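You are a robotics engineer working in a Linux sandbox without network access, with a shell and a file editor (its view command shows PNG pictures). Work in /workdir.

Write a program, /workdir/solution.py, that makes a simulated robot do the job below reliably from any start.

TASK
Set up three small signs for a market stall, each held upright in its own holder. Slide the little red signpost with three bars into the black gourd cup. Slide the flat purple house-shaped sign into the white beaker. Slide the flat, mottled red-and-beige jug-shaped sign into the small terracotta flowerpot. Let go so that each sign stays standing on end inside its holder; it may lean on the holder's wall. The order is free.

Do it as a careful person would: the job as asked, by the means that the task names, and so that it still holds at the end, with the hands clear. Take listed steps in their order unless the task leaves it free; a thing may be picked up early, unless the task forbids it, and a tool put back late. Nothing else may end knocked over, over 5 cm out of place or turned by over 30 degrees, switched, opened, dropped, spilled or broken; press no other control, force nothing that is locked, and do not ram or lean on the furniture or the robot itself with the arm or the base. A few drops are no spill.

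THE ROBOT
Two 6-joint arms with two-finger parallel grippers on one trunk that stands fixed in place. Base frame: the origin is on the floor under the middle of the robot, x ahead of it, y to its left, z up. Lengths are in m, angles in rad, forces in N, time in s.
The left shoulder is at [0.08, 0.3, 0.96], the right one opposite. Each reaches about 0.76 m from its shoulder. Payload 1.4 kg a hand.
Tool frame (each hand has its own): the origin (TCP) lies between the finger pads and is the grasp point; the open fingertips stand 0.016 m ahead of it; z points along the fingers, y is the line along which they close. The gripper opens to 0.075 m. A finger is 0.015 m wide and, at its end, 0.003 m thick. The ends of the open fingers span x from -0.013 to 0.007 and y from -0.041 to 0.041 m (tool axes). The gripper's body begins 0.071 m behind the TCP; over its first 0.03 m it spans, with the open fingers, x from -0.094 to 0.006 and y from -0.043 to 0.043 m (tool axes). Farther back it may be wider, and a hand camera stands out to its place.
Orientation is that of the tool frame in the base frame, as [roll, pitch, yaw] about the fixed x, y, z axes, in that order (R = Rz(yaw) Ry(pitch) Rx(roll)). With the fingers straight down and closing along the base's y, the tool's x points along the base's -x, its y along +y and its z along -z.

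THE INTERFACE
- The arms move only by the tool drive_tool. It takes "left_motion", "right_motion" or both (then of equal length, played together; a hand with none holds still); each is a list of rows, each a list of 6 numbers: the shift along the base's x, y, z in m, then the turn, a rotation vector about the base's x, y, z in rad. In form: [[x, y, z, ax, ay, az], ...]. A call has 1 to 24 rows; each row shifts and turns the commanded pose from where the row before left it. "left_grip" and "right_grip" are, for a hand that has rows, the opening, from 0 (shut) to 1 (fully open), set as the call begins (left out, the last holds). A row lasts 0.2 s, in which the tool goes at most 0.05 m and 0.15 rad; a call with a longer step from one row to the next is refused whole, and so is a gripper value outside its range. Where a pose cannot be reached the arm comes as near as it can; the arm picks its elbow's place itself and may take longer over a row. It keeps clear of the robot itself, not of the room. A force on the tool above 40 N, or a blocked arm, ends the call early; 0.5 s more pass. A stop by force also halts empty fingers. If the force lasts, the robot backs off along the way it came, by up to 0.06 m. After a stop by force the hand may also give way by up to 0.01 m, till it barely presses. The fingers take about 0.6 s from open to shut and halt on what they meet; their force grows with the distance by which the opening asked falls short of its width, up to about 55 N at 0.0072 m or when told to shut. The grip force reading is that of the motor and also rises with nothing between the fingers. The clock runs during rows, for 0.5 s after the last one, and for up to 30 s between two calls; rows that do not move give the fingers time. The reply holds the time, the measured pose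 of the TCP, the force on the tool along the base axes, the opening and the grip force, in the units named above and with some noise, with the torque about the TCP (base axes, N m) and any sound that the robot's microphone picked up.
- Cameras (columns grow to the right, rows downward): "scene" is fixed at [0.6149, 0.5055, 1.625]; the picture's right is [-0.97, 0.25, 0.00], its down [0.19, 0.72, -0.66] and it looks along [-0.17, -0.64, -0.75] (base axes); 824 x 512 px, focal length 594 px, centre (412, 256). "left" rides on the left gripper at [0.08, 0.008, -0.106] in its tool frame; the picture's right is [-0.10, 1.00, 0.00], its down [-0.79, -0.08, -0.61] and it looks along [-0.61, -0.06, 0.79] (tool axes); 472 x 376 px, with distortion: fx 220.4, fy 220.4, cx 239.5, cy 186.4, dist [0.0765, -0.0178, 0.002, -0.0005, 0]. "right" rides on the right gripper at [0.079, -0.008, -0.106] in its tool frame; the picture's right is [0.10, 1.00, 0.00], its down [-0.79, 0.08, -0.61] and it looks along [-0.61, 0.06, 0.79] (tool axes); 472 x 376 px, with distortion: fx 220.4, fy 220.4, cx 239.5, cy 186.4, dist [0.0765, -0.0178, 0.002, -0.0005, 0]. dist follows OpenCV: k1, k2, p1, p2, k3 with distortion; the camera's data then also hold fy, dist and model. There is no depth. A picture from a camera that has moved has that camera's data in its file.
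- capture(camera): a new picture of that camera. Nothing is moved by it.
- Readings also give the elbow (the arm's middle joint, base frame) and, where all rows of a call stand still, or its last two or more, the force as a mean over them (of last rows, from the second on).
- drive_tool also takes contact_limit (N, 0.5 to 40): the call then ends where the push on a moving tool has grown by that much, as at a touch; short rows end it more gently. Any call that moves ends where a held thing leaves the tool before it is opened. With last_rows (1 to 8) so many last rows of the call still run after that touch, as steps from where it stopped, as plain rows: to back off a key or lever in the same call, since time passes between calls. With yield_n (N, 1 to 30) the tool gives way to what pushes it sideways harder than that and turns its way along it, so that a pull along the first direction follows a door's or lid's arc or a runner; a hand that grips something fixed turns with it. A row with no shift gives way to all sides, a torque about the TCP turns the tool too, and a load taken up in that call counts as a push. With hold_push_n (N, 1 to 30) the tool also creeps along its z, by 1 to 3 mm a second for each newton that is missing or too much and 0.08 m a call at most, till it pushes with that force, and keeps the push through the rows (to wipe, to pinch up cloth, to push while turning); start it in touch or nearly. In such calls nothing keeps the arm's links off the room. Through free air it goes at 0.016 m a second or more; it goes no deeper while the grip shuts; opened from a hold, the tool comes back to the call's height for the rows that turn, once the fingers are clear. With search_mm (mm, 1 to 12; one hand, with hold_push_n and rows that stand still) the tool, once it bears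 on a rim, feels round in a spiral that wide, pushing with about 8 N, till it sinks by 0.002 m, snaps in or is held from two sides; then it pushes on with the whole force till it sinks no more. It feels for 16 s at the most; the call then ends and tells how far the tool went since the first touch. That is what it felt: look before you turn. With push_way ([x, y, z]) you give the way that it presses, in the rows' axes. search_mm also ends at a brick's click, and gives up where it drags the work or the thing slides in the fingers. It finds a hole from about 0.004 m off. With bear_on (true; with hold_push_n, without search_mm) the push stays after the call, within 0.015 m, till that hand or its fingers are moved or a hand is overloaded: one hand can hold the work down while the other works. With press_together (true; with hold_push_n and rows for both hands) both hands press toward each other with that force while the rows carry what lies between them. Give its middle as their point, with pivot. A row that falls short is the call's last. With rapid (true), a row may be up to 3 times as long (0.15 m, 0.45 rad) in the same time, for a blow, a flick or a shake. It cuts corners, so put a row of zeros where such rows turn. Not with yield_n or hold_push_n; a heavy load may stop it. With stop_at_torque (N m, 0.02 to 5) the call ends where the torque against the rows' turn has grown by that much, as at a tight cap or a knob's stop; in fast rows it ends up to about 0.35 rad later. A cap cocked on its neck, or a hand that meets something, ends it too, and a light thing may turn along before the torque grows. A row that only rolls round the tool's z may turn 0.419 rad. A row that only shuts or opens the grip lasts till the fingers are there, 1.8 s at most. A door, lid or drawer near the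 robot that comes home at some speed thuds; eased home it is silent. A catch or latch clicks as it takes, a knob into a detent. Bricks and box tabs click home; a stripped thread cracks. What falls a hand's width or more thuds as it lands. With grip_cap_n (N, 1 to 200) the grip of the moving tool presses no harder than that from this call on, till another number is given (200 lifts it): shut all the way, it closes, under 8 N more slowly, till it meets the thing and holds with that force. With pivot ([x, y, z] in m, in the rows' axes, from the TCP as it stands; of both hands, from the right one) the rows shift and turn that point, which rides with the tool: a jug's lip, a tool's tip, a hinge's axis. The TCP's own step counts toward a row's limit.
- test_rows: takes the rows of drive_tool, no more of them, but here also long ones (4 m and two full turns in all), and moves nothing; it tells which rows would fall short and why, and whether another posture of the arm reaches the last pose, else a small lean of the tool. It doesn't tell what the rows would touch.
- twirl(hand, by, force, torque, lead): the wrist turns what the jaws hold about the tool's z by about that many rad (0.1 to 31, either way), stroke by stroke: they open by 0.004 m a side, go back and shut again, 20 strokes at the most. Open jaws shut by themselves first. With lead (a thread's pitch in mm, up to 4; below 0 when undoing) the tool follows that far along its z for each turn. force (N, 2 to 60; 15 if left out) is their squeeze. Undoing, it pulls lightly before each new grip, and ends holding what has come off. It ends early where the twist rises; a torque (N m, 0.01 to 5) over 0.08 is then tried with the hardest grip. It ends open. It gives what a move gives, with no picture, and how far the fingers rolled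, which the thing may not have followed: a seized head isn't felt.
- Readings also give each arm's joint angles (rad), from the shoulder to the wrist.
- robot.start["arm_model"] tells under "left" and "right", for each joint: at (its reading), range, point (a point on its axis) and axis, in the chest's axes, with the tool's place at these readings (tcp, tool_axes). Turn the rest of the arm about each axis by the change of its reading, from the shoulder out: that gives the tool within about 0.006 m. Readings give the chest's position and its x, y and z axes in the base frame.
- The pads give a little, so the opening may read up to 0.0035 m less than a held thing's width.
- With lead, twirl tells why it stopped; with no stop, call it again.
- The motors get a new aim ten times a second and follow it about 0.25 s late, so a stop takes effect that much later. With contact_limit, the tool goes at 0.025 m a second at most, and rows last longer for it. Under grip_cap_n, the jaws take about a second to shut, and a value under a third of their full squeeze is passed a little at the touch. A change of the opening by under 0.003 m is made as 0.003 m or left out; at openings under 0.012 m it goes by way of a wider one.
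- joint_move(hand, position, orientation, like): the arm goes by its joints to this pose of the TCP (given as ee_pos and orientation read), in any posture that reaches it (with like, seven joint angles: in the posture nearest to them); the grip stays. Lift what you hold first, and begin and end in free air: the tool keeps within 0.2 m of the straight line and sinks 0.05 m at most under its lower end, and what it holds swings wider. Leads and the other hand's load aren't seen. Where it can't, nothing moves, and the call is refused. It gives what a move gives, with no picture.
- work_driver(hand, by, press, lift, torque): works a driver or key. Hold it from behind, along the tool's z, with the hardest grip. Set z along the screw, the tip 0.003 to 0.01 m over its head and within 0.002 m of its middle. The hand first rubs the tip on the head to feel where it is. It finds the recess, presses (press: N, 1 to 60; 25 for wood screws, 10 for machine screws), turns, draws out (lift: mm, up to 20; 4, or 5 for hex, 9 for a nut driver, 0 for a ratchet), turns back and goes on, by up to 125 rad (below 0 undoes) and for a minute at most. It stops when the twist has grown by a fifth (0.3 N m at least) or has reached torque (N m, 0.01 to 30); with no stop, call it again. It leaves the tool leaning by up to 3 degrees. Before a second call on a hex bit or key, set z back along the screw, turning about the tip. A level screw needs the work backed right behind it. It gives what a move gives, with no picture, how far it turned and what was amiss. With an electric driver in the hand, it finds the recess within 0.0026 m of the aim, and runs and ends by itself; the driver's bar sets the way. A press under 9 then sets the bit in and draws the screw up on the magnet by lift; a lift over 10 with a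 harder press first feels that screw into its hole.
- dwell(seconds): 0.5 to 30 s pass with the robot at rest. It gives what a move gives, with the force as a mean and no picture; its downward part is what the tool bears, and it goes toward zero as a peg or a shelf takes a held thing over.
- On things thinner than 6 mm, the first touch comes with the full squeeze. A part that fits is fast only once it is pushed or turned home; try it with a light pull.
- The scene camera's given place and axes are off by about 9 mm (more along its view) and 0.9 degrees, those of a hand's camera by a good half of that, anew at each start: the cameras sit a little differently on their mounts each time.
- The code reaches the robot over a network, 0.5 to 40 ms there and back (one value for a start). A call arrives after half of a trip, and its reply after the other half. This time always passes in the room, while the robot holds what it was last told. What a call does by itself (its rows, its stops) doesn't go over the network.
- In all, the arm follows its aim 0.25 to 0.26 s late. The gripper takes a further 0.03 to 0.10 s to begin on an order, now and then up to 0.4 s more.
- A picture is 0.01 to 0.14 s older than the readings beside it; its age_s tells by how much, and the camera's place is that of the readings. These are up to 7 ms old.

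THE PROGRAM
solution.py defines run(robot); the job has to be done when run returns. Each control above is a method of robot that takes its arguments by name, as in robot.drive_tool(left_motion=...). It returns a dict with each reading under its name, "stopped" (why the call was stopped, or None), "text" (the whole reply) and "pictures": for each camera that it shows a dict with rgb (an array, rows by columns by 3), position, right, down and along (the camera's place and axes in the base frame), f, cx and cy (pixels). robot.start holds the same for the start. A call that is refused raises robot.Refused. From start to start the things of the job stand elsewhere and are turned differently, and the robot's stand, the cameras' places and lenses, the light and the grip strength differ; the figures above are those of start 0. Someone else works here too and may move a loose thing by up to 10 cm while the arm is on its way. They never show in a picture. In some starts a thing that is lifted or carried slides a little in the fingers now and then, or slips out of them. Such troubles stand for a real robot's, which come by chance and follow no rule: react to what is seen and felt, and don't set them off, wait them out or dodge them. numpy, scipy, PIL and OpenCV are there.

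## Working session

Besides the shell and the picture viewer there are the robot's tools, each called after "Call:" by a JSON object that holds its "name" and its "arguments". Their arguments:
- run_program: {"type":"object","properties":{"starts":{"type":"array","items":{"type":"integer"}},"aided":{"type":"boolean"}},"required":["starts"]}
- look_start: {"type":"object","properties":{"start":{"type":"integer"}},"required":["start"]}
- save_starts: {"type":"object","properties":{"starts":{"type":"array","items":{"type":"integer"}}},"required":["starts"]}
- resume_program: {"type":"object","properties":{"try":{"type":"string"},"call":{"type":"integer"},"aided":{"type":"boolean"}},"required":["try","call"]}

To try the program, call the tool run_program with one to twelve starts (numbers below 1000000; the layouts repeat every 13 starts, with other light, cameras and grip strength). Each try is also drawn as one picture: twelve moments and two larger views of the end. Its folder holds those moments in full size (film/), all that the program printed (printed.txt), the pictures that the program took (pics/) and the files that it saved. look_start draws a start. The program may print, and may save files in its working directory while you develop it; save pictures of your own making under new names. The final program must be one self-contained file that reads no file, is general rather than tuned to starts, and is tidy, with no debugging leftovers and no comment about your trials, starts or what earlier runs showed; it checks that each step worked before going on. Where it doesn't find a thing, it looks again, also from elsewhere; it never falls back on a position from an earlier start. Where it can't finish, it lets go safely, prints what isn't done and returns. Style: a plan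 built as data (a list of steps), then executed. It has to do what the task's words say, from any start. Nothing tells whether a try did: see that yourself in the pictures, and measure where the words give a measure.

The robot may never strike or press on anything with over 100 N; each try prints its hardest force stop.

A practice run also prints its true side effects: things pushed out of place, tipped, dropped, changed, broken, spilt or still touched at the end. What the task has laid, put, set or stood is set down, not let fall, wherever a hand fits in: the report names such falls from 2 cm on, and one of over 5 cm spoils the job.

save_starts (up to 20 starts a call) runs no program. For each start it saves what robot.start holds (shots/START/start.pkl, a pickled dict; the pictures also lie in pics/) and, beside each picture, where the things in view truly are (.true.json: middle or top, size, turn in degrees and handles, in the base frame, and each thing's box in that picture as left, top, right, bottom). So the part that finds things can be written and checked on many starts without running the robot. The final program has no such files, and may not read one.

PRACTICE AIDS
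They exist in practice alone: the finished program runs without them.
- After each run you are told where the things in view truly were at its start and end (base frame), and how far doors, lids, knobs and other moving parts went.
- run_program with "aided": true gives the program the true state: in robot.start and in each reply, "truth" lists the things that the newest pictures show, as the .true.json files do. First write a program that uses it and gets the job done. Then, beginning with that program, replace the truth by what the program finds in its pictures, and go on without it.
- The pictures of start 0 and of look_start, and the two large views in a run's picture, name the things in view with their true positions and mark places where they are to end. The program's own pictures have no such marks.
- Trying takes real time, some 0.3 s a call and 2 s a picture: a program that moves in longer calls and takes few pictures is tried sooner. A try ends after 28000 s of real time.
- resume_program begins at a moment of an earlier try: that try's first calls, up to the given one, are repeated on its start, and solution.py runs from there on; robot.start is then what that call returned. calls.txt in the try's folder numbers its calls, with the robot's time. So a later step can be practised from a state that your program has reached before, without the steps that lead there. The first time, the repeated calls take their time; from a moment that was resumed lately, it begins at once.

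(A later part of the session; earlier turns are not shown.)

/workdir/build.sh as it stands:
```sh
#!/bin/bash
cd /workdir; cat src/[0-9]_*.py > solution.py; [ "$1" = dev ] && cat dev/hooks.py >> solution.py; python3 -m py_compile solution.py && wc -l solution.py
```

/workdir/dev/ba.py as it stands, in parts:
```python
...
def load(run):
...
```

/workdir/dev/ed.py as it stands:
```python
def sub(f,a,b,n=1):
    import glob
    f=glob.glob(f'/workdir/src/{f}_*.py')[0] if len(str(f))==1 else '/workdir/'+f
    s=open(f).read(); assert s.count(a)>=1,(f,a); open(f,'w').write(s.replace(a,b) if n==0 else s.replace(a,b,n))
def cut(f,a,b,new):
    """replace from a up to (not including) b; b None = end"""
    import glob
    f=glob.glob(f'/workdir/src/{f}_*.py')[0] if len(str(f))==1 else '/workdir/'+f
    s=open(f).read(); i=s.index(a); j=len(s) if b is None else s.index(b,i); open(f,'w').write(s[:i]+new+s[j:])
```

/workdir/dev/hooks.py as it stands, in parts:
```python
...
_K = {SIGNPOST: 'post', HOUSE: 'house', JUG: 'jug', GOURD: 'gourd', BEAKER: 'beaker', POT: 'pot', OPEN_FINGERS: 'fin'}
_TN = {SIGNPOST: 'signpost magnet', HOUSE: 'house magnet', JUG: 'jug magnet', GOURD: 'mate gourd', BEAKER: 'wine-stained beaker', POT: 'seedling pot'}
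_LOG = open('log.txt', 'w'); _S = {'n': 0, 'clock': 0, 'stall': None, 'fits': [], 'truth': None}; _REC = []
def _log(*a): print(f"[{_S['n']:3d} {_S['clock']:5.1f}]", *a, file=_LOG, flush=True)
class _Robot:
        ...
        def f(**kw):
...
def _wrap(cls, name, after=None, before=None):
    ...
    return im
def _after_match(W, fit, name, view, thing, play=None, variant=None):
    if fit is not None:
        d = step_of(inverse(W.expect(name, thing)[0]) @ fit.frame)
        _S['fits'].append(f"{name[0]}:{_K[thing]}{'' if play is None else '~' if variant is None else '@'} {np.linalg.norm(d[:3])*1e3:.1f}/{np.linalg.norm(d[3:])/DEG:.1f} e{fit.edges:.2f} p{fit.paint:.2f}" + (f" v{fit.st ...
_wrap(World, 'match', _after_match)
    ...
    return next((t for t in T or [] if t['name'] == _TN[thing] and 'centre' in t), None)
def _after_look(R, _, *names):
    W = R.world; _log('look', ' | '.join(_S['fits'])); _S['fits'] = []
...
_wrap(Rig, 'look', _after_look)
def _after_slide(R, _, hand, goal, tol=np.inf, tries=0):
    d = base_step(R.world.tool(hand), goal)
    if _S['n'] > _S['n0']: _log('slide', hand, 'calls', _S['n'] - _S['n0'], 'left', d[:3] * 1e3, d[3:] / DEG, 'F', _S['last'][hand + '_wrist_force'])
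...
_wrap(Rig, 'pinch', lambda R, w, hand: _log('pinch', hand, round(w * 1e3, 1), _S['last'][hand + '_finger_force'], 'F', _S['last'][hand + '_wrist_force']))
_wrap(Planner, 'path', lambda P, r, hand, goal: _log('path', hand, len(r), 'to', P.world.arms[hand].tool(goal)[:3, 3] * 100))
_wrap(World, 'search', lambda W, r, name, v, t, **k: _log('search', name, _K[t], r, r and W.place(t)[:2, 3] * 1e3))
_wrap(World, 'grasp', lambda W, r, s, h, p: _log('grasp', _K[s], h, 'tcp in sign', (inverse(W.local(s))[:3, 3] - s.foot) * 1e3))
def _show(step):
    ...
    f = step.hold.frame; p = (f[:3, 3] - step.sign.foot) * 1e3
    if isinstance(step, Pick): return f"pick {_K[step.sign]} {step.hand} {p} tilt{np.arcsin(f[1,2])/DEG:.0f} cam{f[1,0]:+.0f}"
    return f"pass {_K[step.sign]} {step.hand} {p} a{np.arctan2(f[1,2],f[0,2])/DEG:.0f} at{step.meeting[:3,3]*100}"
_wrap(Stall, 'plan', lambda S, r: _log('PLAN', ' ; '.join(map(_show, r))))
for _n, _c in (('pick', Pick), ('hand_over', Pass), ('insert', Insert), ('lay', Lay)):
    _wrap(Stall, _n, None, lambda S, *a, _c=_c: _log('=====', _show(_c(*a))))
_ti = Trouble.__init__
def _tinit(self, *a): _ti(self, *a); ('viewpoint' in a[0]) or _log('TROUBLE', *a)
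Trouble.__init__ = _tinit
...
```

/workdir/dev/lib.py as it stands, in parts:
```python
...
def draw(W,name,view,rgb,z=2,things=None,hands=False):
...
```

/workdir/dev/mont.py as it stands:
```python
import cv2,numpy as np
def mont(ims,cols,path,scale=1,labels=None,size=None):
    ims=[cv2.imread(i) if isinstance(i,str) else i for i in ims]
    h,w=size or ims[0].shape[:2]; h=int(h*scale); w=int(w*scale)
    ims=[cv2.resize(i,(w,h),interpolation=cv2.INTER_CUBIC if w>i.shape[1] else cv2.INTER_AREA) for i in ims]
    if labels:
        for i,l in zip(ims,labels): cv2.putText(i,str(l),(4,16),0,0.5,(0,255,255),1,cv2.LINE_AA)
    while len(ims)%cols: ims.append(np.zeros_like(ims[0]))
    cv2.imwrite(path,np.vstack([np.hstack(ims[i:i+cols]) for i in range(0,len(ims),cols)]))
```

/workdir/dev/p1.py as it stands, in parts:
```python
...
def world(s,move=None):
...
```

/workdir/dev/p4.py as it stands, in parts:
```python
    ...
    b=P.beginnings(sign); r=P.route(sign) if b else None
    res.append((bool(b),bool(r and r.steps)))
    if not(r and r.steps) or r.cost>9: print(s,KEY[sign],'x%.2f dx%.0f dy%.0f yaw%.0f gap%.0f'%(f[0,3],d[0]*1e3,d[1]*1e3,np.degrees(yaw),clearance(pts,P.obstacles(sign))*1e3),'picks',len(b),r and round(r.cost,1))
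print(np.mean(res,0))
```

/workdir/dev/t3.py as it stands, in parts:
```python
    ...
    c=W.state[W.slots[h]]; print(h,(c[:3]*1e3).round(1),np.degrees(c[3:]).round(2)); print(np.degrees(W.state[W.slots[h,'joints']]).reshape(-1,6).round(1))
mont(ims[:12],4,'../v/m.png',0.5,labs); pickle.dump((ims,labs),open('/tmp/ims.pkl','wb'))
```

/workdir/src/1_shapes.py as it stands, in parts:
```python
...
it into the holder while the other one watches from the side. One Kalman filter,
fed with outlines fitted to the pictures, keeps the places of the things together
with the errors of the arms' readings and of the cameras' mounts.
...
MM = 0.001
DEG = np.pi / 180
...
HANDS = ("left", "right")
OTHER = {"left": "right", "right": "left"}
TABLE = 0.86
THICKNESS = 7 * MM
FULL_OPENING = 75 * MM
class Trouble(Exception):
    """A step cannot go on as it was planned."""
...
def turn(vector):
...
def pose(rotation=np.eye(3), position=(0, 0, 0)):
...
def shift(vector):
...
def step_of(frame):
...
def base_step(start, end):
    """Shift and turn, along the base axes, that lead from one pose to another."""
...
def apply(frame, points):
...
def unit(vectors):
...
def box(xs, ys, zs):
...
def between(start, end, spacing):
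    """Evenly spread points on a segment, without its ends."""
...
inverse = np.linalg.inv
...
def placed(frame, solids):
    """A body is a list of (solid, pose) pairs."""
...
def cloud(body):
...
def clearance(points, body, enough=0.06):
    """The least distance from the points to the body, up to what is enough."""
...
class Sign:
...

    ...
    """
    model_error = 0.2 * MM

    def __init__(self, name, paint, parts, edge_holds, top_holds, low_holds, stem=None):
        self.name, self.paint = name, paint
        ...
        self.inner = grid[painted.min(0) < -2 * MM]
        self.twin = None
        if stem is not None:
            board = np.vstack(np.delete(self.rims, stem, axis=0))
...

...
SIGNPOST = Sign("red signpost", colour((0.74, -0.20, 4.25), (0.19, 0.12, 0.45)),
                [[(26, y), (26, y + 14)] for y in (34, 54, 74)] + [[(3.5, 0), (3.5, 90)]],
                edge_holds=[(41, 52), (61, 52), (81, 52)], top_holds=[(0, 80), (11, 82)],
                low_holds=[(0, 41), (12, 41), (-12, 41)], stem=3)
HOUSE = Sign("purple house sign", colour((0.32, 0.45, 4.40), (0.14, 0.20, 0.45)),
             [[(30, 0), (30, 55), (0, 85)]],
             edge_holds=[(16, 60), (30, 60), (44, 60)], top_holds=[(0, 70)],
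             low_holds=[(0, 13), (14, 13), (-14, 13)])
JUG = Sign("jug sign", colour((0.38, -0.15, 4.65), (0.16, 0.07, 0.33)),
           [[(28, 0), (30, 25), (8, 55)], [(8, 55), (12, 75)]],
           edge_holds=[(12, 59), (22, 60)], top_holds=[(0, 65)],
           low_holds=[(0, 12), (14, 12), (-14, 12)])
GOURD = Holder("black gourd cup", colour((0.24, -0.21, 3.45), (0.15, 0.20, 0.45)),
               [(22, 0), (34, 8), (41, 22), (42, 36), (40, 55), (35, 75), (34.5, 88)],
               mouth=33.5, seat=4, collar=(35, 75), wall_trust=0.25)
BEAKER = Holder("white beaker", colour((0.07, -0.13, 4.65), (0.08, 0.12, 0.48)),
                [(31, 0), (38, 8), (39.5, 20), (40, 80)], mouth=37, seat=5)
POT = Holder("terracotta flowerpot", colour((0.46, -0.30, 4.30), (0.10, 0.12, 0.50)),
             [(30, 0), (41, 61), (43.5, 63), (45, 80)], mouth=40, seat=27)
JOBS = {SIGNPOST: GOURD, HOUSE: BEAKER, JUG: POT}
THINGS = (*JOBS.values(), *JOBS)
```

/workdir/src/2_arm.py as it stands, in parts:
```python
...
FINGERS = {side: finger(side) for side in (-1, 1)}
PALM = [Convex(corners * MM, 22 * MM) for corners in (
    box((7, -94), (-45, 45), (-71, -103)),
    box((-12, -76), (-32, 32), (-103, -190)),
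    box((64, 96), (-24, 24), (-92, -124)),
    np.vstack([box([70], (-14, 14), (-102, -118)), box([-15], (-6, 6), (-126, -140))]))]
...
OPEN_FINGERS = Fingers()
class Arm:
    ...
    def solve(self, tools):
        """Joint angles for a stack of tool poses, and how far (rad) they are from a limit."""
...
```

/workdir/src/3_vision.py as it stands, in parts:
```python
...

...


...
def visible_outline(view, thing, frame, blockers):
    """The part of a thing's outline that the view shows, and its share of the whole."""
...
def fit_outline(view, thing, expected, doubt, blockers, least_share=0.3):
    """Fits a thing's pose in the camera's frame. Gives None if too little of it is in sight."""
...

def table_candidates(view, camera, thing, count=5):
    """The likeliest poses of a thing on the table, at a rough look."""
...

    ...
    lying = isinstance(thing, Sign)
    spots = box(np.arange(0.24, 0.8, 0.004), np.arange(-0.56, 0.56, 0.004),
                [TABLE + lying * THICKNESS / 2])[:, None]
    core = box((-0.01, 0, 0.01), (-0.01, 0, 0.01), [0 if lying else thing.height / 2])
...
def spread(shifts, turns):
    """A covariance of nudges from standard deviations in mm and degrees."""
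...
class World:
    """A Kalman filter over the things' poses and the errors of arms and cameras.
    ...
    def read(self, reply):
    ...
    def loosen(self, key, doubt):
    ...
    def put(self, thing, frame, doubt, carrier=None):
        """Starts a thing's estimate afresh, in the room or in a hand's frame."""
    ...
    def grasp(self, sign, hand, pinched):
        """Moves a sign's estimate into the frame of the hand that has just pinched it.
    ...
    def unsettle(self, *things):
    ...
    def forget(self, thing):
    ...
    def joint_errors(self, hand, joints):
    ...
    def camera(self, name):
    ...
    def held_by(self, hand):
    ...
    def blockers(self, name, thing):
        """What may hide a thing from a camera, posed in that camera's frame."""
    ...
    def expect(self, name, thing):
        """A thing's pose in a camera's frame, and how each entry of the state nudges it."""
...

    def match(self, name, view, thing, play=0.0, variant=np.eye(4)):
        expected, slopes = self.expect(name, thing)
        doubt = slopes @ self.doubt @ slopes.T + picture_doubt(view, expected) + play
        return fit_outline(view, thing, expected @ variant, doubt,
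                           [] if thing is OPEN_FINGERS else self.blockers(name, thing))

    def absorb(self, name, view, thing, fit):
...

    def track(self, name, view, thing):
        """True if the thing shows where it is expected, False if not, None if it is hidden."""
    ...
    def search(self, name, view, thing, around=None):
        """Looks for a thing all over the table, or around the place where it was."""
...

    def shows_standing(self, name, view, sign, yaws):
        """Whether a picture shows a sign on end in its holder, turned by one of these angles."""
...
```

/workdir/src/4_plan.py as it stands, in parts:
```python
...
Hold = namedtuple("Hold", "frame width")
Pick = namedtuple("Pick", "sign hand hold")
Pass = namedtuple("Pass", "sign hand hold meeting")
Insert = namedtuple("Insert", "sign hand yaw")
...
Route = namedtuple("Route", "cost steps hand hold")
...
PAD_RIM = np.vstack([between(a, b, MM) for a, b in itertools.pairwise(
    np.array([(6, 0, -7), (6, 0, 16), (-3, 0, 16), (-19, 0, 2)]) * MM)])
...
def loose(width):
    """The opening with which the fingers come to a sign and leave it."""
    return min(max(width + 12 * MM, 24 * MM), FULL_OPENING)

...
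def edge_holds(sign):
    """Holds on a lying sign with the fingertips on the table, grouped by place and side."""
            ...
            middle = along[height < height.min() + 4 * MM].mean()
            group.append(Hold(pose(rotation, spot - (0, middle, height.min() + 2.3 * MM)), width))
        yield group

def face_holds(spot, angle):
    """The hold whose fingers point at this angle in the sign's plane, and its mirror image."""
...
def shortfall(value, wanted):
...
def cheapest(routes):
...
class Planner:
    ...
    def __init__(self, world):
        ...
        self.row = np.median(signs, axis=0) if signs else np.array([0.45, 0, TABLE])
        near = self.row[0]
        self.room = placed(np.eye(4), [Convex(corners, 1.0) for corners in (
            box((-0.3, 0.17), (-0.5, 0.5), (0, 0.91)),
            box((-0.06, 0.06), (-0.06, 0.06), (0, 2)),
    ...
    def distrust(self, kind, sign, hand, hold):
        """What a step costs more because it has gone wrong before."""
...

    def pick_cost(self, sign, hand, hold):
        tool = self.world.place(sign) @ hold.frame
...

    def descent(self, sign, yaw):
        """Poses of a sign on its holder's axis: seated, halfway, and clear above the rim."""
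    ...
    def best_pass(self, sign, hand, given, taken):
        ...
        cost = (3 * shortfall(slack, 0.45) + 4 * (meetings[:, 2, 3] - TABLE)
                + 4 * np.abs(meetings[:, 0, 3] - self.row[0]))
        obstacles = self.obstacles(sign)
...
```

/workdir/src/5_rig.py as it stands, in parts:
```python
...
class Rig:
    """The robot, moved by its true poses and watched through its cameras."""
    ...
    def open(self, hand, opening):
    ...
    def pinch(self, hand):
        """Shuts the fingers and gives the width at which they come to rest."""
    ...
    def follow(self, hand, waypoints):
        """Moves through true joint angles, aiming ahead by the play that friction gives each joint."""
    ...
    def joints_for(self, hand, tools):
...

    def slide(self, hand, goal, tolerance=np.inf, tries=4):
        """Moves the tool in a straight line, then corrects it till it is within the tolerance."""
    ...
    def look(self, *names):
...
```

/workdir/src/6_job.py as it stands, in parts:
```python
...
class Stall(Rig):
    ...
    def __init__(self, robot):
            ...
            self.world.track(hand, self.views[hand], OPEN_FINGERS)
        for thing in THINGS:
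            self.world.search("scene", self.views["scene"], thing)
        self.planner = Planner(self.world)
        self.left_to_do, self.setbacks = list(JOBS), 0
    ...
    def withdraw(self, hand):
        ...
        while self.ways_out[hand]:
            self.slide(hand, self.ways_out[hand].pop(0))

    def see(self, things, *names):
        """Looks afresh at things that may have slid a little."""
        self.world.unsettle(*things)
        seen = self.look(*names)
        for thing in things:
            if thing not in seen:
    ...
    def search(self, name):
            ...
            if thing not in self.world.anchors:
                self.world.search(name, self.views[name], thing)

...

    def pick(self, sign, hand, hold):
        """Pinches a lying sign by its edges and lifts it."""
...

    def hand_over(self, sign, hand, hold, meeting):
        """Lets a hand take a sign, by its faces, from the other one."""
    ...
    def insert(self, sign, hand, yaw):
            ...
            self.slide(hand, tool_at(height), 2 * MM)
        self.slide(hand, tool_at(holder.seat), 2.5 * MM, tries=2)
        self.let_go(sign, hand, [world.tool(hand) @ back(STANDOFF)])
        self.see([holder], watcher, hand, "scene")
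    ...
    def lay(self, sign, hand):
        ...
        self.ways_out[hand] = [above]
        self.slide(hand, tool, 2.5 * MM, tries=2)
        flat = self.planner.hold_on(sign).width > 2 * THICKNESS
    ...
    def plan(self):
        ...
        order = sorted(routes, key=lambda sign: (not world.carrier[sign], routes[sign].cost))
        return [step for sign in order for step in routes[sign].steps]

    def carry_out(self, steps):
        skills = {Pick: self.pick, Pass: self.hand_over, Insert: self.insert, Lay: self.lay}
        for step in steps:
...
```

```bash
cd /workdir/dev; cat > rp.py <<'E'
"""replay a recorded try through the current perception"""
from lib import *
import re
NAME={v:k for k,v in KEY.items()}
TN = {SIGNPOST: 'signpost magnet', HOUSE: 'house magnet', JUG: 'jug magnet', GOURD: 'mate gourd', BEAKER: 'wine-stained beaker', POT: 'seedling pot'}
class Fake:
    def __init__(s,rec): s.start=rec[0][1]; s.q=[]
    def capture(s,camera): return s.q.pop(0)
def replay(run,on_look=None,upto=10**9):
    rec=pickle.load(open(f'/workdir/runs/{run}/rec.pkl','rb')); fake=Fake(rec); R=Stall(fake); W=R.world; i=0; step=None; first=True
    R.run=run; R.truth=None; R.pics={}
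    for line in open(f'/workdir/runs/{run}/log.txt'):
        m=re.match(r'\[ *(\d+) +[\d.]+\] +(\S+)(.*)',line)
        if not m: continue
        n,kind,rest=int(m[1]),m[2],m[3].split()
        if n>upto: break
        while i<n:
            i+=1; k,kw,out=rec[i]
            if k=='capture': fake.q.append(out); R.truth=out.get('truth'); R.pics.update(out['pictures'])
            else:
                W.read(out)
                for h in HANDS:
                    if W.held_by(h) and (kw.get(h+'_grip',0)>0 or (h+'_grip' in kw and W.openings[h]<2*MM)):
                        if step and step[0]=='insert' and kw[h+'_grip']>0: R.left_to_do.remove(W.held_by(h))
                        W.forget(W.held_by(h))
        R.n=n
        if kind=='=====': step=(rest[0],NAME[rest[1]],rest[2])
        elif kind=='TROUBLE': step=None if 'viewpoint' not in line else step
        elif kind=='grasp':
            if NAME[rest[0]] in W.anchors: W.grasp(NAME[rest[0]],rest[1],Z if step[0]=='pass' else 0*Y)
        elif kind=='look':
            names=[next(iter(o['pictures'])) for o in fake.q]; focus=[]
            if step and names!=['scene']: focus=[t for t in ([JOBS[step[1]],step[1]] if step[0]=='insert' else [step[1]]) if t in W.anchors]
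            R.step=step; R.names=names; R.focus=focus
            try:
                if focus: R.see(focus,*names)
                else: R.look(*names)
                R.trouble=None
            except Trouble as t: R.trouble=str(t)
            fake.q.clear()
            if not step:
                for nm in names:
                    if nm in HANDS: W.track(nm,R.views[nm],OPEN_FINGERS)
                    else:
                        for t in R.wanted():
                            if t in W.anchors and not W.carrier[t] and W.track(nm,R.views[nm],t) is False: W.forget(t)
                    R.search(nm)
            if on_look: on_look(R)
    return R
def true(R,t):
    T=R.truth; T=T['things'] if isinstance(T,dict) else T
    return next((x for x in T or [] if x['name']==TN[t] and 'centre' in x),None)
E
cat > r1.py <<'E'
from rp import *
rows=[]; _m=World.match
def match(W,name,view,thing,*a,**k):
    fit=_m(W,name,view,thing,*a,**k)
    if fit and not a and thing in KEY:
        e,_=W.expect(name,thing); d=step_of(inverse(e)@fit.frame); eye=inverse(fit.frame)[:3,3]
        rows.append((CUR[0],name,KEY[thing],bool(W.carrier[thing]),W.carrier[thing]==name,np.linalg.norm(eye),abs(unit(eye)[2]),fit.edges,fit.paint,fit.pull@d,np.linalg.norm(d[:3])*1e3,visible_outline(view,thing,fit.frame,W.blockers(name,thing))[1]))
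    return fit
World.match=match; CUR=[0]
def on(R): CUR[0]=R.n
replay(sys.argv[1],on); pickle.dump(rows,open(f'/tmp/r1_{sys.argv[1]}.pkl','wb'))
E
time (for s in 1 3 8; do python3 r1.py 006_start$s; done & for s in 0 4 9; do python3 r1.py 006_start$s; done; wait)
python3 - <<'E'
import pickle,glob,numpy as np
R=[r for f in glob.glob('/tmp/r1_006*') for r in pickle.load(open(f,'rb'))]
def show(l,S):
    if S: A=np.array([r[5:] for r in S],float); print(f'{l:28s} n{len(S):4d} e',np.percentile(A[:,2],[5,25,50]).round(2),'p',np.percentile(A[:,3],[5,50]).round(2),'chi',np.percentile(A[:,4],[50,90,98]).round(0),'share',np.percentile(A[:,6],[10,50]).round(2))
for k in ('gourd','beaker','pot','post','house','jug'):
    show(k+' scene',[r for r in R if r[2]==k and r[1]=='scene'])
    H=[r for r in R if r[2]==k and r[1]!='scene']
    show(k+' near',[r for r in H if not r[3] and r[5]<.17]); show(k+' far',[r for r in H if not r[3] and r[5]>=.17])
    show(k+' held edge-on',[r for r in H if r[3] and r[6]<.25]); show(k+' held face own',[r for r in H if r[4] and r[6]>=.25]); show(k+' held face other',[r for r in H if r[3] and not r[4] and r[6]>=.25])
E
```

```text
gourd scene                  n 159 e [0.9  0.94 0.95] p [0.84 0.88] chi [1. 2. 2.] share [1. 1.]
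gourd near                   n   9 e [0.63 0.68 0.68] p [0.72 0.74] chi [2. 2. 3.] share [0.39 0.94]
gourd far                    n 231 e [0.66 0.84 0.9 ] p [0.66 0.8 ] chi [1. 3. 5.] share [0.44 0.91]
beaker scene                 n 156 e [0.87 0.9  0.95] p [0.58 0.69] chi [1. 1. 2.] share [1. 1.]
beaker near                  n   3 e [0.51 0.69 0.91] p [0.76 0.88] chi [3. 4. 5.] share [0.44 0.95]
beaker far                   n 170 e [0.75 0.87 0.94] p [0.66 0.85] chi [1. 3. 8.] share [0.41 0.91]
pot scene                    n 157 e [0.87 0.89 0.92] p [0.88 0.91] chi [1. 1. 2.] share [0.96 1.  ]
pot near                     n   7 e [0.7  0.82 0.89] p [0.7 0.9] chi [4. 8. 8.] share [0.63 0.96]
pot far                      n 220 e [0.78 0.87 0.91] p [0.83 0.93] chi [1. 4. 8.] share [0.45 0.91]
post scene                   n  69 e [0.38 0.9  0.96] p [0.62 0.94] chi [1. 3. 9.] share [0.62 0.97]
post near                    n  17 e [0.51 0.75 0.8 ] p [0.61 0.9 ] chi [ 2.  7. 10.] share [0.73 1.  ]
post far                     n  65 e [0.74 0.83 0.87] p [0.78 0.95] chi [ 2.  6. 14.] share [0.42 1.  ]
post held edge-on            n  38 e [0.64 0.77 0.81] p [0.42 0.65] chi [ 2.  6. 16.] share [0.58 0.92]
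post held face own           n   8 e [0.68 0.69 0.72] p [0.8  0.91] chi [2. 5. 5.] share [0.91 0.92]
post held face other         n  17 e [0.81 0.88 0.92] p [0.75 0.94] chi [1. 3. 4.] share [0.66 0.86]
house scene                  n 130 e [0.97 0.99 1.  ] p [0.92 0.94] chi [1. 1. 3.] share [0.68 1.  ]
house near                   n  13 e [0.89 0.96 0.98] p [0.92 0.94] chi [ 1.  4. 12.] share [0.7 1. ]
house far                    n  86 e [0.89 0.97 0.99] p [0.88 0.95] chi [ 2.  6. 10.] share [0.54 1.  ]
house held edge-on           n  55 e [0.8  0.91 0.95] p [0.6  0.89] chi [1. 5. 7.] share [0.48 0.85]
house held face own          n  10 e [0.9  0.93 0.96] p [0.85 0.92] chi [1. 3. 4.] share [0.83 0.85]
house held face other        n  20 e [0.91 0.97 0.99] p [0.81 0.9 ] chi [1. 3. 7.] share [0.38 0.71]
jug scene                    n 119 e [0.88 0.96 1.  ] p [0.66 0.89] chi [0. 1. 7.] share [0.35 0.79]
jug near                     n  17 e [0.82 0.91 0.94] p [0.66 0.85] chi [ 2.  7. 11.] share [0.81 1.  ]
jug far                      n  71 e [0.79 0.88 0.93] p [0.72 0.84] chi [ 2.  6. 12.] share [0.68 1.  ]
jug held edge-on             n  79 e [0.69 0.75 0.82] p [0.49 0.83] chi [1. 3. 7.] share [0.54 0.85]
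jug held face own            n  12 e [0.82 0.87 0.89] p [0.3  0.74] chi [1. 3. 6.] share [0.88 0.9 ]
jug held face other          n  35 e [0.7  0.79 0.83] p [0.16 0.57] chi [1. 4. 8.] share [0.38 0.73]
real	4m41.006s
user	8m53.049s
sys	0m1.806s
```

```bash
cd /workdir/dev; cat > r2.py <<'E'
from rp import *
run,N=sys.argv[1],int(sys.argv[2]); ims=[]; _t=World.track; CUR=[0]
def track(W,name,view,thing,*a,**k):
    if CUR[0] and name!='scene' and thing in KEY:
        e,sl=W.expect(name,thing); D=sl@W.doubt@sl.T; fit=W.match(name,view,thing)
        if fit:
            print(name,KEY[thing],'sd',(np.sqrt(np.diag(D))*[1e3,1e3,1e3,57,57,57]).round(1),'step',(step_of(inverse(e)@fit.frame)*[1e3,1e3,1e3,57,57,57]).round(1),f'e{fit.edges:.2f}')
            ims.append(draw(W,name,view,RR[0].pics[name]['rgb']))
    return _t(W,name,view,thing,*a,**k)
World.track=track; RR=[None]; _l=Rig.look
def look(R,*a,**k): RR[0]=R; CUR[0]=R.n==N; return _l(R,*a,**k)
Rig.look=look
R=replay(run,None,N); ims.append(draw(R.world,R.names[-1],R.views[R.names[-1]],R.pics[R.names[-1]]['rgb'])); mont(ims[:2]+ims[-1:],3,'../v/m.png',0.6)
for h in HANDS: print(np.degrees(R.world.joint_errors(h,R.world.joints[h])).round(1), np.degrees(R.world.joints[h]).round())
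E
python3 r2.py 006_start9 17
```

```text
right post sd [4.2 4.1 5.7 0.7 0.8 1.7] step [-11.2  10.    3.7  -0.   -0.2   0.2] e0.37
right gourd sd [4.1 4.6 6.7 0.7 0.8 0.7] step [-1.1 -0.3  1.3 -0.3  0.2  0. ] e0.86
right jug sd [1.6 1.7 1.7 0.5 0.4 0.6] step [ 0.2  2.2  1.9  1.1 -0.3  0.1] e0.98
[-0.1 -0.6  0.3 -0.2 -1.5  0.2] [-11. -17.  96.  72.  79. -22.]
[-0.7  0.4  0.   0.1  0.7  0.3] [ 42.  30.  78.  61.  78. -50.]
```

View /workdir/v/m.png

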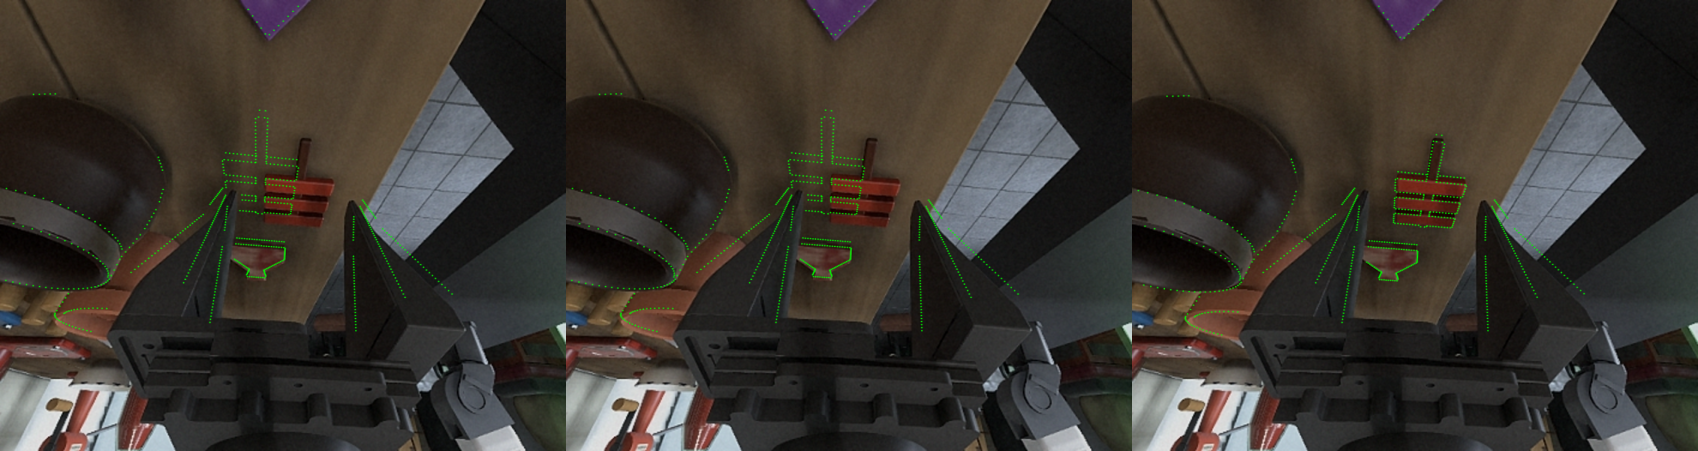

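```bash
cd /workdir/dev; python3 - <<'E'
from ed import *
sub(1,"edge_holds=[(12, 59), (22, 60)]","edge_holds=[(23, 60)]")
sub(1,"mouth=40, seat=27","mouth=40, seat=25")
# vision
sub(3,'''Fit = namedtuple("Fit", "frame information pull edges paint stem")
''','''# Edges and paint are the shares of a thing's outline and colour that a fit has found.
Fit = namedtuple("Fit", "frame information pull edges paint stem")
SURE, FAIR = 0.75, 0.58
''')
cut(3,"    def track(self","    def shows_standing",'''    def track(self, name, view, thing, least=FAIR):
        """True if the thing shows where it is expected, False if not, None if it is hidden."""
        fit = self.match(name, view, thing)
        if fit is None:
            return None
        if fit.edges < least or fit.paint < 0.25:
            return False
        if thing.twin is not None and not self.carrier[thing]:
            twin = self.match(name, view, thing, self.play(thing, 2, 2), thing.twin)
            if twin and twin.edges > SURE and twin.stem > max(fit.stem, 0) + 4:
                self.settle(thing, self.place(thing) @ thing.twin)
                fit = twin
        self.absorb(name, view, thing, fit)
        return True

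    def settle(self, thing, frame):
        """Starts afresh with a thing that rests on the table, roughly in this pose."""
        level = pose(turn(Z * np.arctan2(frame[1, 0], frame[0, 0])), (*frame[:2, 3], thing.level))
        self.put(thing, level, spread((60, 60, 0.2), (0.2, 0.2, 30 * isinstance(thing, Sign) + 0.1)))

    def search(self, name, view, thing, area, least=0.7):
        """Looks for a thing on the table, between two corners."""
        lying = isinstance(thing, Sign)
        frames = table_candidates(view, self.camera(name), thing, area)
        if thing.twin is not None:
            frames += [frame @ thing.twin for frame in frames]
        blockers, back = self.blockers(name, thing), inverse(self.camera(name))
        others = [self.place(other) for other in self.anchors
                  if other is not thing and not self.carrier[other]]
        rough, found = spread((6, 6, 4), (1, 1, 8 * lying + 0.1)), []
        for frame in frames:
            if all(np.linalg.norm((other - frame)[:2, 3]) > 0.04 for other in others):
                fit = fit_outline(view, thing, back @ frame, rough, blockers, least_share=0.5)
                if fit and fit.edges > least and fit.paint > 0.3 + 0.2 * lying:
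                    found.append((fit.edges * fit.paint + 0.02 * fit.stem, frame, fit))
        if found:
            _, frame, fit = max(found, key=lambda entry: entry[0])
            self.settle(thing, frame)
            self.absorb(name, view, thing, fit)
        return bool(found)

    def refind(self, name, view, thing):
        """Looks whether a thing that fits poorly has been moved, or has slid in the fingers."""
        fit = self.match(name, view, thing)
        least = max(SURE, fit.edges + 0.12 if fit else 0)
        if not self.carrier[thing]:
            return self.search(name, view, thing, self.place(thing)[:2, 3] + [[-0.13], [0.13]], least)
        play = self.play(thing, 6, 10)
        fit = self.match(name, view, thing, play, least_share=0.55)
        if not fit or fit.edges < least or abs(unit(inverse(fit.frame)[:3, 3])[2]) < 0.35:
            return False
        self.loosen(thing, play)
        self.absorb(name, view, thing, fit)
        return True

''')
sub(3,"def match(self, name, view, thing, play=0.0, variant=np.eye(4)):","def match(self, name, view, thing, play=0.0, variant=np.eye(4), least_share=0.3):")
sub(3,'''        return fit_outline(view, thing, expected @ variant, doubt,
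                           [] if thing is OPEN_FINGERS else self.blockers(name, thing))''','''        blockers = [] if thing is OPEN_FINGERS else self.blockers(name, thing)
        return fit_outline(view, thing, expected @ variant, doubt, blockers, least_share)''')
sub(3,"def table_candidates(view, camera, thing, count=5):","def table_candidates(view, camera, thing, area, count=5):")
sub(3,'''    spots = box(np.arange(0.24, 0.8, 0.004), np.arange(-0.56, 0.56, 0.004),
                [TABLE + lying * THICKNESS / 2])[:, None]''','''    spots = box(*(np.arange(low, high, 0.004) for low, high in zip(*area)), [thing.level])[:, None]''')
sub(1,"    model_error = 0.2 * MM\n","    model_error = 0.2 * MM\n    level = TABLE + THICKNESS / 2\n")
sub(1,"    twin = None\n","    level, twin = TABLE, None\n")
# plan
sub(4,'''Pass = namedtuple''','''Drag = namedtuple("Drag", "sign hand hold way")
Pass = namedtuple''')
sub(4,"return min(max(width + 12 * MM, 24 * MM), FULL_OPENING)","return min(max(width + 15 * MM, 24 * MM), FULL_OPENING)")
sub(4,"height.min() + 2.3 * MM","height.min() + 2.5 * MM")
sub(4,'''def face_holds(spot, angle):''','''def presses(sign):
    """Holds in which the shut fingers bear on the middle of a lying sign."""
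    for azimuth, tilt in box(np.arange(0, 360, 20), np.arange(-60, 61, 15), [0])[:, :2] * DEG:
        rotation = turn(Z * azimuth) @ turn(X * tilt) @ np.c_[Y, X, -Z]
        rim = PAD_RIM @ rotation.T
        tip = rim[rim[:, 2] < rim[:, 2].min() + 0.1 * MM].mean(0)
        yield Hold(pose(rotation, sign.inner.mean(0) + Z * THICKNESS / 2 - tip), 0.0)


def face_holds(spot, angle):''')
cut(4,"    def pick_cost(self","    def descent",'''    def swoop_cost(self, sign, hand, tool, opening):
        joints, slack = self.world.arms[hand].solve(self.swoop(hand, tool))
        if slack.min() < 0.04:
            return np.inf
        obstacles = self.obstacles(sign)
        low = apply(tool, cloud(placed(np.eye(4), PALM + FINGERS[1][2:])))[:, 2].min() - TABLE
        gap = min(low - 6 * MM, *(self.gap(hand, each, opening, obstacles, table=0.1) for each in joints))
        if gap < 2 * MM:
            return np.inf
        return 2 * shortfall(slack.min(), 0.25) + 3 * shortfall(gap, 0.014) + 0.6 * (1 + tool[2, 2])

    def pick_cost(self, sign, hand, hold, way=np.zeros(3)):
        tool = shift(way) @ self.world.place(sign) @ hold.frame
        return (self.swoop_cost(sign, hand, tool, loose(hold.width))
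                + 0.3 * np.abs(hold.frame[1, 3]) / sign.length + self.distrust(Pick, sign, hand, hold))

    def drag_cost(self, sign, hand, hold, way):
        tool = self.world.place(sign) @ hold.frame
        return self.distrust(Drag, sign, hand, hold) + max(
            self.swoop_cost(sign, hand, shift(share * way) @ tool, 0.0) for share in (0, 0.33, 0.67, 1))

    def best_drag(self, sign):
        """A step that draws a sign over the table to where it can be pinched, or None."""
        place, obstacles = self.world.place(sign), self.obstacles(sign)
        points = apply(place, sign.points)
        least = min(clearance(points, obstacles), 4 * MM) - 1.5 * MM
        ways = box(self.row[0] - place[0, 3] + np.array([-0.01, 0.015]), np.arange(-0.12, 0.13, 0.03), [0])
        ways = [way for way in ways if np.linalg.norm(way) > 0.02 and all(
            clearance(points + step, obstacles) > least for step in between(0 * way, 1.1 * way, 5 * MM))]
        ways = cheapest(Route(8 * np.linalg.norm(way) + min(
            self.pick_cost(sign, hand, hold, way) for hand in HANDS for group in edge_holds(sign)
            for hold in group[::2]), way, None, None) for way in ways)
        starts = cheapest(Route(self.swoop_cost(sign, hand, place @ hold.frame, 0.0), [], hand, hold)
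                          for hand in HANDS for hold in presses(sign))
        drags = cheapest(Route(cost + self.drag_cost(sign, hand, hold, way), [Drag(sign, hand, hold, way)],
                               hand, hold) for cost, way, _, _ in ways[:3] for _, _, hand, hold in starts[:25])
        return drags[0].steps if drags else []

''')
sub(4,'''+ 4 * np.abs(meetings[:, 0, 3] - self.row[0]))''','''+ 10 * (self.row[0] + 0.015 - meetings[:, 0, 3]).clip(0))''')
sub(4,'''        near = self.row[0]
''','''        near = self.row[0]
        self.area = self.row[:2] + [(-0.1, -0.45), (0.22, 0.45)]
''')
# rig
cut(5,"    def slide(self",None,'''    def miss(self, hand, goal):
        step = base_step(self.world.tool(hand), goal)
        return max(np.linalg.norm(step[:3]), 0.08 * np.linalg.norm(step[3:]))

    def glide(self, hand, goal):
        """Moves the tool in a straight line. Since the arm is soft, it bears on what it meets."""
        tool = self.world.tool(hand)
        step = base_step(tool, goal)
        shares = np.linspace(0, 1, int(self.miss(hand, goal) / 0.015) + 2)[1:]
        self.follow(hand, self.joints_for(hand, np.array([
            pose(turn(share * step[3:]) @ tool[:3, :3], tool[:3, 3] + share * step[:3])
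            for share in shares])))

    def slide(self, hand, goal, tolerance):
        """Brings the tool to a pose in free air, and corrects it till it is within the tolerance."""
        before = np.inf
        for _ in range(4):
            miss = self.miss(hand, goal)
            if miss < tolerance:
                return
            if miss > max(0.8 * before, 4.5 * MM):
                raise Trouble(f"the {hand} hand is blocked")
            before = miss
            self.glide(hand, goal)

    def look(self, *names, focus=()):
        """Takes pictures and gives the things that they show. The clearest fits count first."""
        world, seen, doubtful = self.world, set(), []
        before = {thing: world.place(thing)[:3, 3] for thing in world.anchors}
        world.unsettle(*focus)
        for name in names:
            view = self.views[name] = world.view(name, self.robot.capture(camera=name)["pictures"][name])
            eye = world.camera(name)[:3, 3]
            distances = {thing: np.linalg.norm(place - eye) for thing, place in before.items()}
            for thing in sorted(distances, key=distances.get):
                if name == "scene" or distances[thing] < 0.55:
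                    verdict = world.track(name, view, thing, SURE)
                    if verdict:
                        seen.add(thing)
                    elif verdict is not None and (name == "scene" or thing in focus):
                        doubtful.append((name, thing))
        for name, thing in doubtful:
            view = self.views[name]
            if (world.track(name, view, thing, SURE) or world.refind(name, view, thing)
                    or world.track(name, view, thing)):
                seen.add(thing)
        for thing, place in before.items():
            if not world.carrier[thing] and np.linalg.norm(world.place(thing)[:3, 3] - place) > 0.012:
                raise Trouble(f"the {thing.name} has moved")
        return seen
''')
# job
sub(6,'''        for thing in THINGS:
            self.world.search("scene", self.views["scene"], thing)
''','''        for thing in THINGS:
            self.world.search("scene", self.views["scene"], thing, [(0.26, -0.5), (0.78, 0.5)])
''')
sub(6,"self.slide(hand, self.ways_out[hand].pop(0))","self.glide(hand, self.ways_out[hand].pop(0))")
sub(6,'''        self.world.unsettle(*things)
        seen = self.look(*names)
''','''        seen = self.look(*names, focus=things)
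''')
sub(6,"self.world.search(name, self.views[name], thing)","self.world.search(name, self.views[name], thing, self.planner.area)")
cut(6,"    def pick(self","    def hand_over",'''    def approach(self, sign, hand, hold, opening):
        """Brings a hand just above its hold on a lying sign, and gives that hold's pose."""
        world = self.world

        def swoop():
            return self.planner.swoop(hand, world.place(sign) @ hold.frame)

        self.park(OTHER[hand])
        self.withdraw(hand)
        self.open(hand, opening)
        self.look("scene")
        self.travel_to(hand, swoop()[0])
        self.see([sign], "scene", hand)
        if self.planner.swoop_cost(sign, hand, swoop()[2], opening) == np.inf:
            raise Trouble(f"no room to reach the {sign.name} this way")
        self.ways_out[hand] = list(swoop()[1::-1])
        for _ in range(3):
            self.slide(hand, swoop()[1], 2 * MM)
            self.see([sign], hand)
            if self.miss(hand, swoop()[1]) < 2.5 * MM:
                return swoop()[2]
        raise Trouble(f"cannot get a steady sight of the {sign.name}")

    def pick(self, sign, hand, hold):
        """Pinches a lying sign by its edges, with the fingertips on the table, and lifts it."""
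        world = self.world
        tool = self.approach(sign, hand, hold, loose(hold.width))
        self.slide(hand, shift(Z * 2 * MM) @ tool, 2 * MM)
        self.see([sign], hand)
        tool = shift(-Z * 2 * MM) @ world.place(sign) @ hold.frame
        self.glide(hand, tool)
        if self.miss(hand, tool) > 2.5 * MM:
            self.glide(hand, tool)
        if abs(self.pinch(hand) - hold.width) > 6 * MM:
            raise Trouble(f"the {hand} hand missed the {sign.name}")
        world.grasp(sign, hand, 0 * Y)
        self.withdraw(hand)
        self.see([sign], hand)

    def drag(self, sign, hand, hold, way):
        """Draws a sign over the table with the shut fingers."""
        tool = self.approach(sign, hand, hold, 0.0)
        self.slide(hand, shift(Z * 2 * MM) @ tool, 2 * MM)
        self.glide(hand, shift(-Z * 5 * MM) @ tool)
        goal = self.world.place(sign)[:3, 3] + way
        self.ways_out[hand] = list(self.planner.swoop(hand, shift(way) @ tool)[1::-1])
        self.glide(hand, shift(way) @ self.world.tool(hand))
        self.world.forget(sign)
        self.park(hand)
        self.locate()
        if sign not in self.world.anchors or np.linalg.norm(self.world.place(sign)[:3, 3] - goal) > 0.025:
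            raise Trouble(f"the {sign.name} has not come along")

''')
sub(6,'''        self.slide(hand, tool_at(holder.seat), 2.5 * MM, tries=2)
''','''        self.glide(hand, tool_at(holder.seat))
        if self.miss(hand, tool_at(holder.seat)) > 3 * MM:
            self.glide(hand, tool_at(holder.seat))
''')
sub(6,"self.slide(hand, tool, 2.5 * MM, tries=2)","self.glide(hand, tool)")
sub(6,'''        return [step for sign in order for step in routes[sign].steps]
''','''        steps = [step for sign in order for step in routes[sign].steps]
        for sign in order:
            steps = steps or self.planner.best_drag(sign)
        return steps
''')
sub(6,"skills = {Pick: self.pick, Pass: self.hand_over, Insert: self.insert, Lay: self.lay}","skills = {Drag: self.drag, Pick: self.pick, Pass: self.hand_over,\n                  Insert: self.insert, Lay: self.lay}")
h='dev/hooks.py'
sub(h,"thing, play=None, variant=None):","thing, play=None, variant=None, **k):")
sub(h,"def _after_look(R, _, *names):","def _after_look(R, _, *names, **k_):")
sub(h,"goal, tol=np.inf, tries=0):","goal, tol=np.inf):")
sub(h,"_wrap(Rig, 'slide', _after_slide, lambda *a, **k: _S.update(n0=_S['n']))","_wrap(Rig, 'glide', _after_slide, lambda *a, **k: _S.update(n0=_S['n']))")
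sub(h,"_log('slide', hand, 'calls', _S['n'] - _S['n0'], 'left',","_log('glide', hand[0],")
sub(h,"lambda W, r, name, v, t, **k:","lambda W, r, name, v, t, *a, **k:")
sub(h,'''    if isinstance(step, Pick):''','''    if isinstance(step, Drag): return f"drag {_K[step.sign]} {step.hand} dir{f[:3,2]*10} cam{f[2,0]:+.1f} way{step.way*1e3}"
    if isinstance(step, Pick):''')
sub(h,"('lay', Lay))","('lay', Lay), ('drag', Drag))")
sub('dev/p4.py','''    res.append((bool(b),bool(r and r.steps)))
''','''    t0=time.time(); dr=P.best_drag(sign) if not(r and r.steps) else []
    if dr: print('   drag',dr[0].hand,dr[0].hold.frame[:3,2],dr[0].way,round(P.drag_cost(*dr[0]),1),round(time.time()-t0,1),'s',end=' <- ')
    res.append((bool(b),bool(r and r.steps),bool(dr or r and r.steps)))
''')
E
cd ..; ./build.sh dev; cd dev; (python3 p4.py 1 no 50 > /tmp/a.txt &  python3 p1.py 0 1 2 3 4 5 6 7 8 9 10 11 12 > /tmp/b.txt; wait); cat /tmp/a.txt; cut -c1-20 /tmp/b.txt | paste - - -
```

```text
1795 solution.py
6 house x0.54 dx46 dy-15 yaw0 gap3 picks 4 9.3
   drag left [ 0.455 -0.542 -0.707] [-0.059  0.     0.   ] 0.2 0.4 s <- 8 jug x0.59 dx49 dy-48 yaw0 gap5 picks 0 None
   drag left [ 0.433 -0.25  -0.866] [-0.045 -0.03   0.   ] 0.1 0.9 s <- 12 jug x0.45 dx60 dy-53 yaw0 gap9 picks 0 None
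   drag left [ 0.492  0.087 -0.866] [-0.038  0.03   0.   ] 0.1 0.7 s <- 0 jug x0.57 dx28 dy57 yaw0 gap17 picks 0 None
   drag left [ 0.166  0.198 -0.966] [-0.028  0.     0.   ] 0.0 1.1 s <- 2 jug x0.48 dx43 dy45 yaw0 gap24 picks 0 None
   drag left [ 0.492 -0.087 -0.866] [-0.07  0.    0.  ] 0.1 0.6 s <- 8 jug x0.60 dx60 dy59 yaw0 gap14 picks 0 None
   drag left [ 0.433 -0.25  -0.866] [-0.043  0.03   0.   ] 0.1 1.1 s <- 5 jug x0.50 dx58 dy6 yaw0 gap29 picks 0 None
   drag left [ 0.242 -0.664 -0.707] [-0.033  0.03   0.   ] 0.2 0.9 s <- 0 post x0.56 dx23 dy46 yaw0 gap14 picks 0 None
   drag left [ 0.433 -0.25  -0.866] [-0.048  0.     0.   ] 0.1 0.5 s <- 8 jug x0.58 dx38 dy-16 yaw0 gap33 picks 0 None
   drag left [-0.    -0.5   -0.866] [-0.027  0.03   0.   ] 0.1 1.2 s <- 7 jug x0.48 dx42 dy17 yaw0 gap8 picks 0 None
[0.82 0.82 1.  ]
0 post 0.9s c9.9 pic	0 house 1.7s c7.5 pi	0 jug 1.2s c8.1 pick
1 post 1.7s c4.0 pic	1 house 2.8s c6.4 pi	1 jug 0.5s c3.0 pick
2 post 1.0s c3.4 pic	2 house 3.4s c6.4 pi	2 jug 0.7s c2.6 pick
3 post 0.9s c2.9 pic	3 house 3.0s c6.8 pi	3 jug 2.0s c6.1 pick
4 post 2.1s c3.2 pic	4 house 1.5s c4.7 pi	4 jug 2.8s c6.1 pick
5 post 1.9s c3.1 pic	5 house 3.2s c5.6 pi	5 jug 0.9s c3.0 pick
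6 post 1.0s c3.3 pic	6 house 3.4s c6.1 pi	6 jug 2.3s c5.7 pick
7 post 1.6s c3.6 pic	7 house 3.9s c5.9 pi	7 jug 1.3s c3.4 pick
8 post 2.0s c7.3 pic	8 house 1.8s c9.1 pi	8 jug 1.8s c6.2 pick
9 post 3.1s c3.1 pic	9 house 1.9s c4.4 pi	9 jug 1.5s c3.1 pick
10 post 2.6s c8.4 pi	10 house 3.4s c6.5 p	10 jug 0.3s c3.6 pic
11 post 2.0s c3.1 pi	11 house 3.5s c5.2 p	11 jug 1.3s c3.2 pic
12 post 2.5s c3.6 pi	12 house 4.9s c5.7 p	12 jug 1.8s c2.8 pic
```

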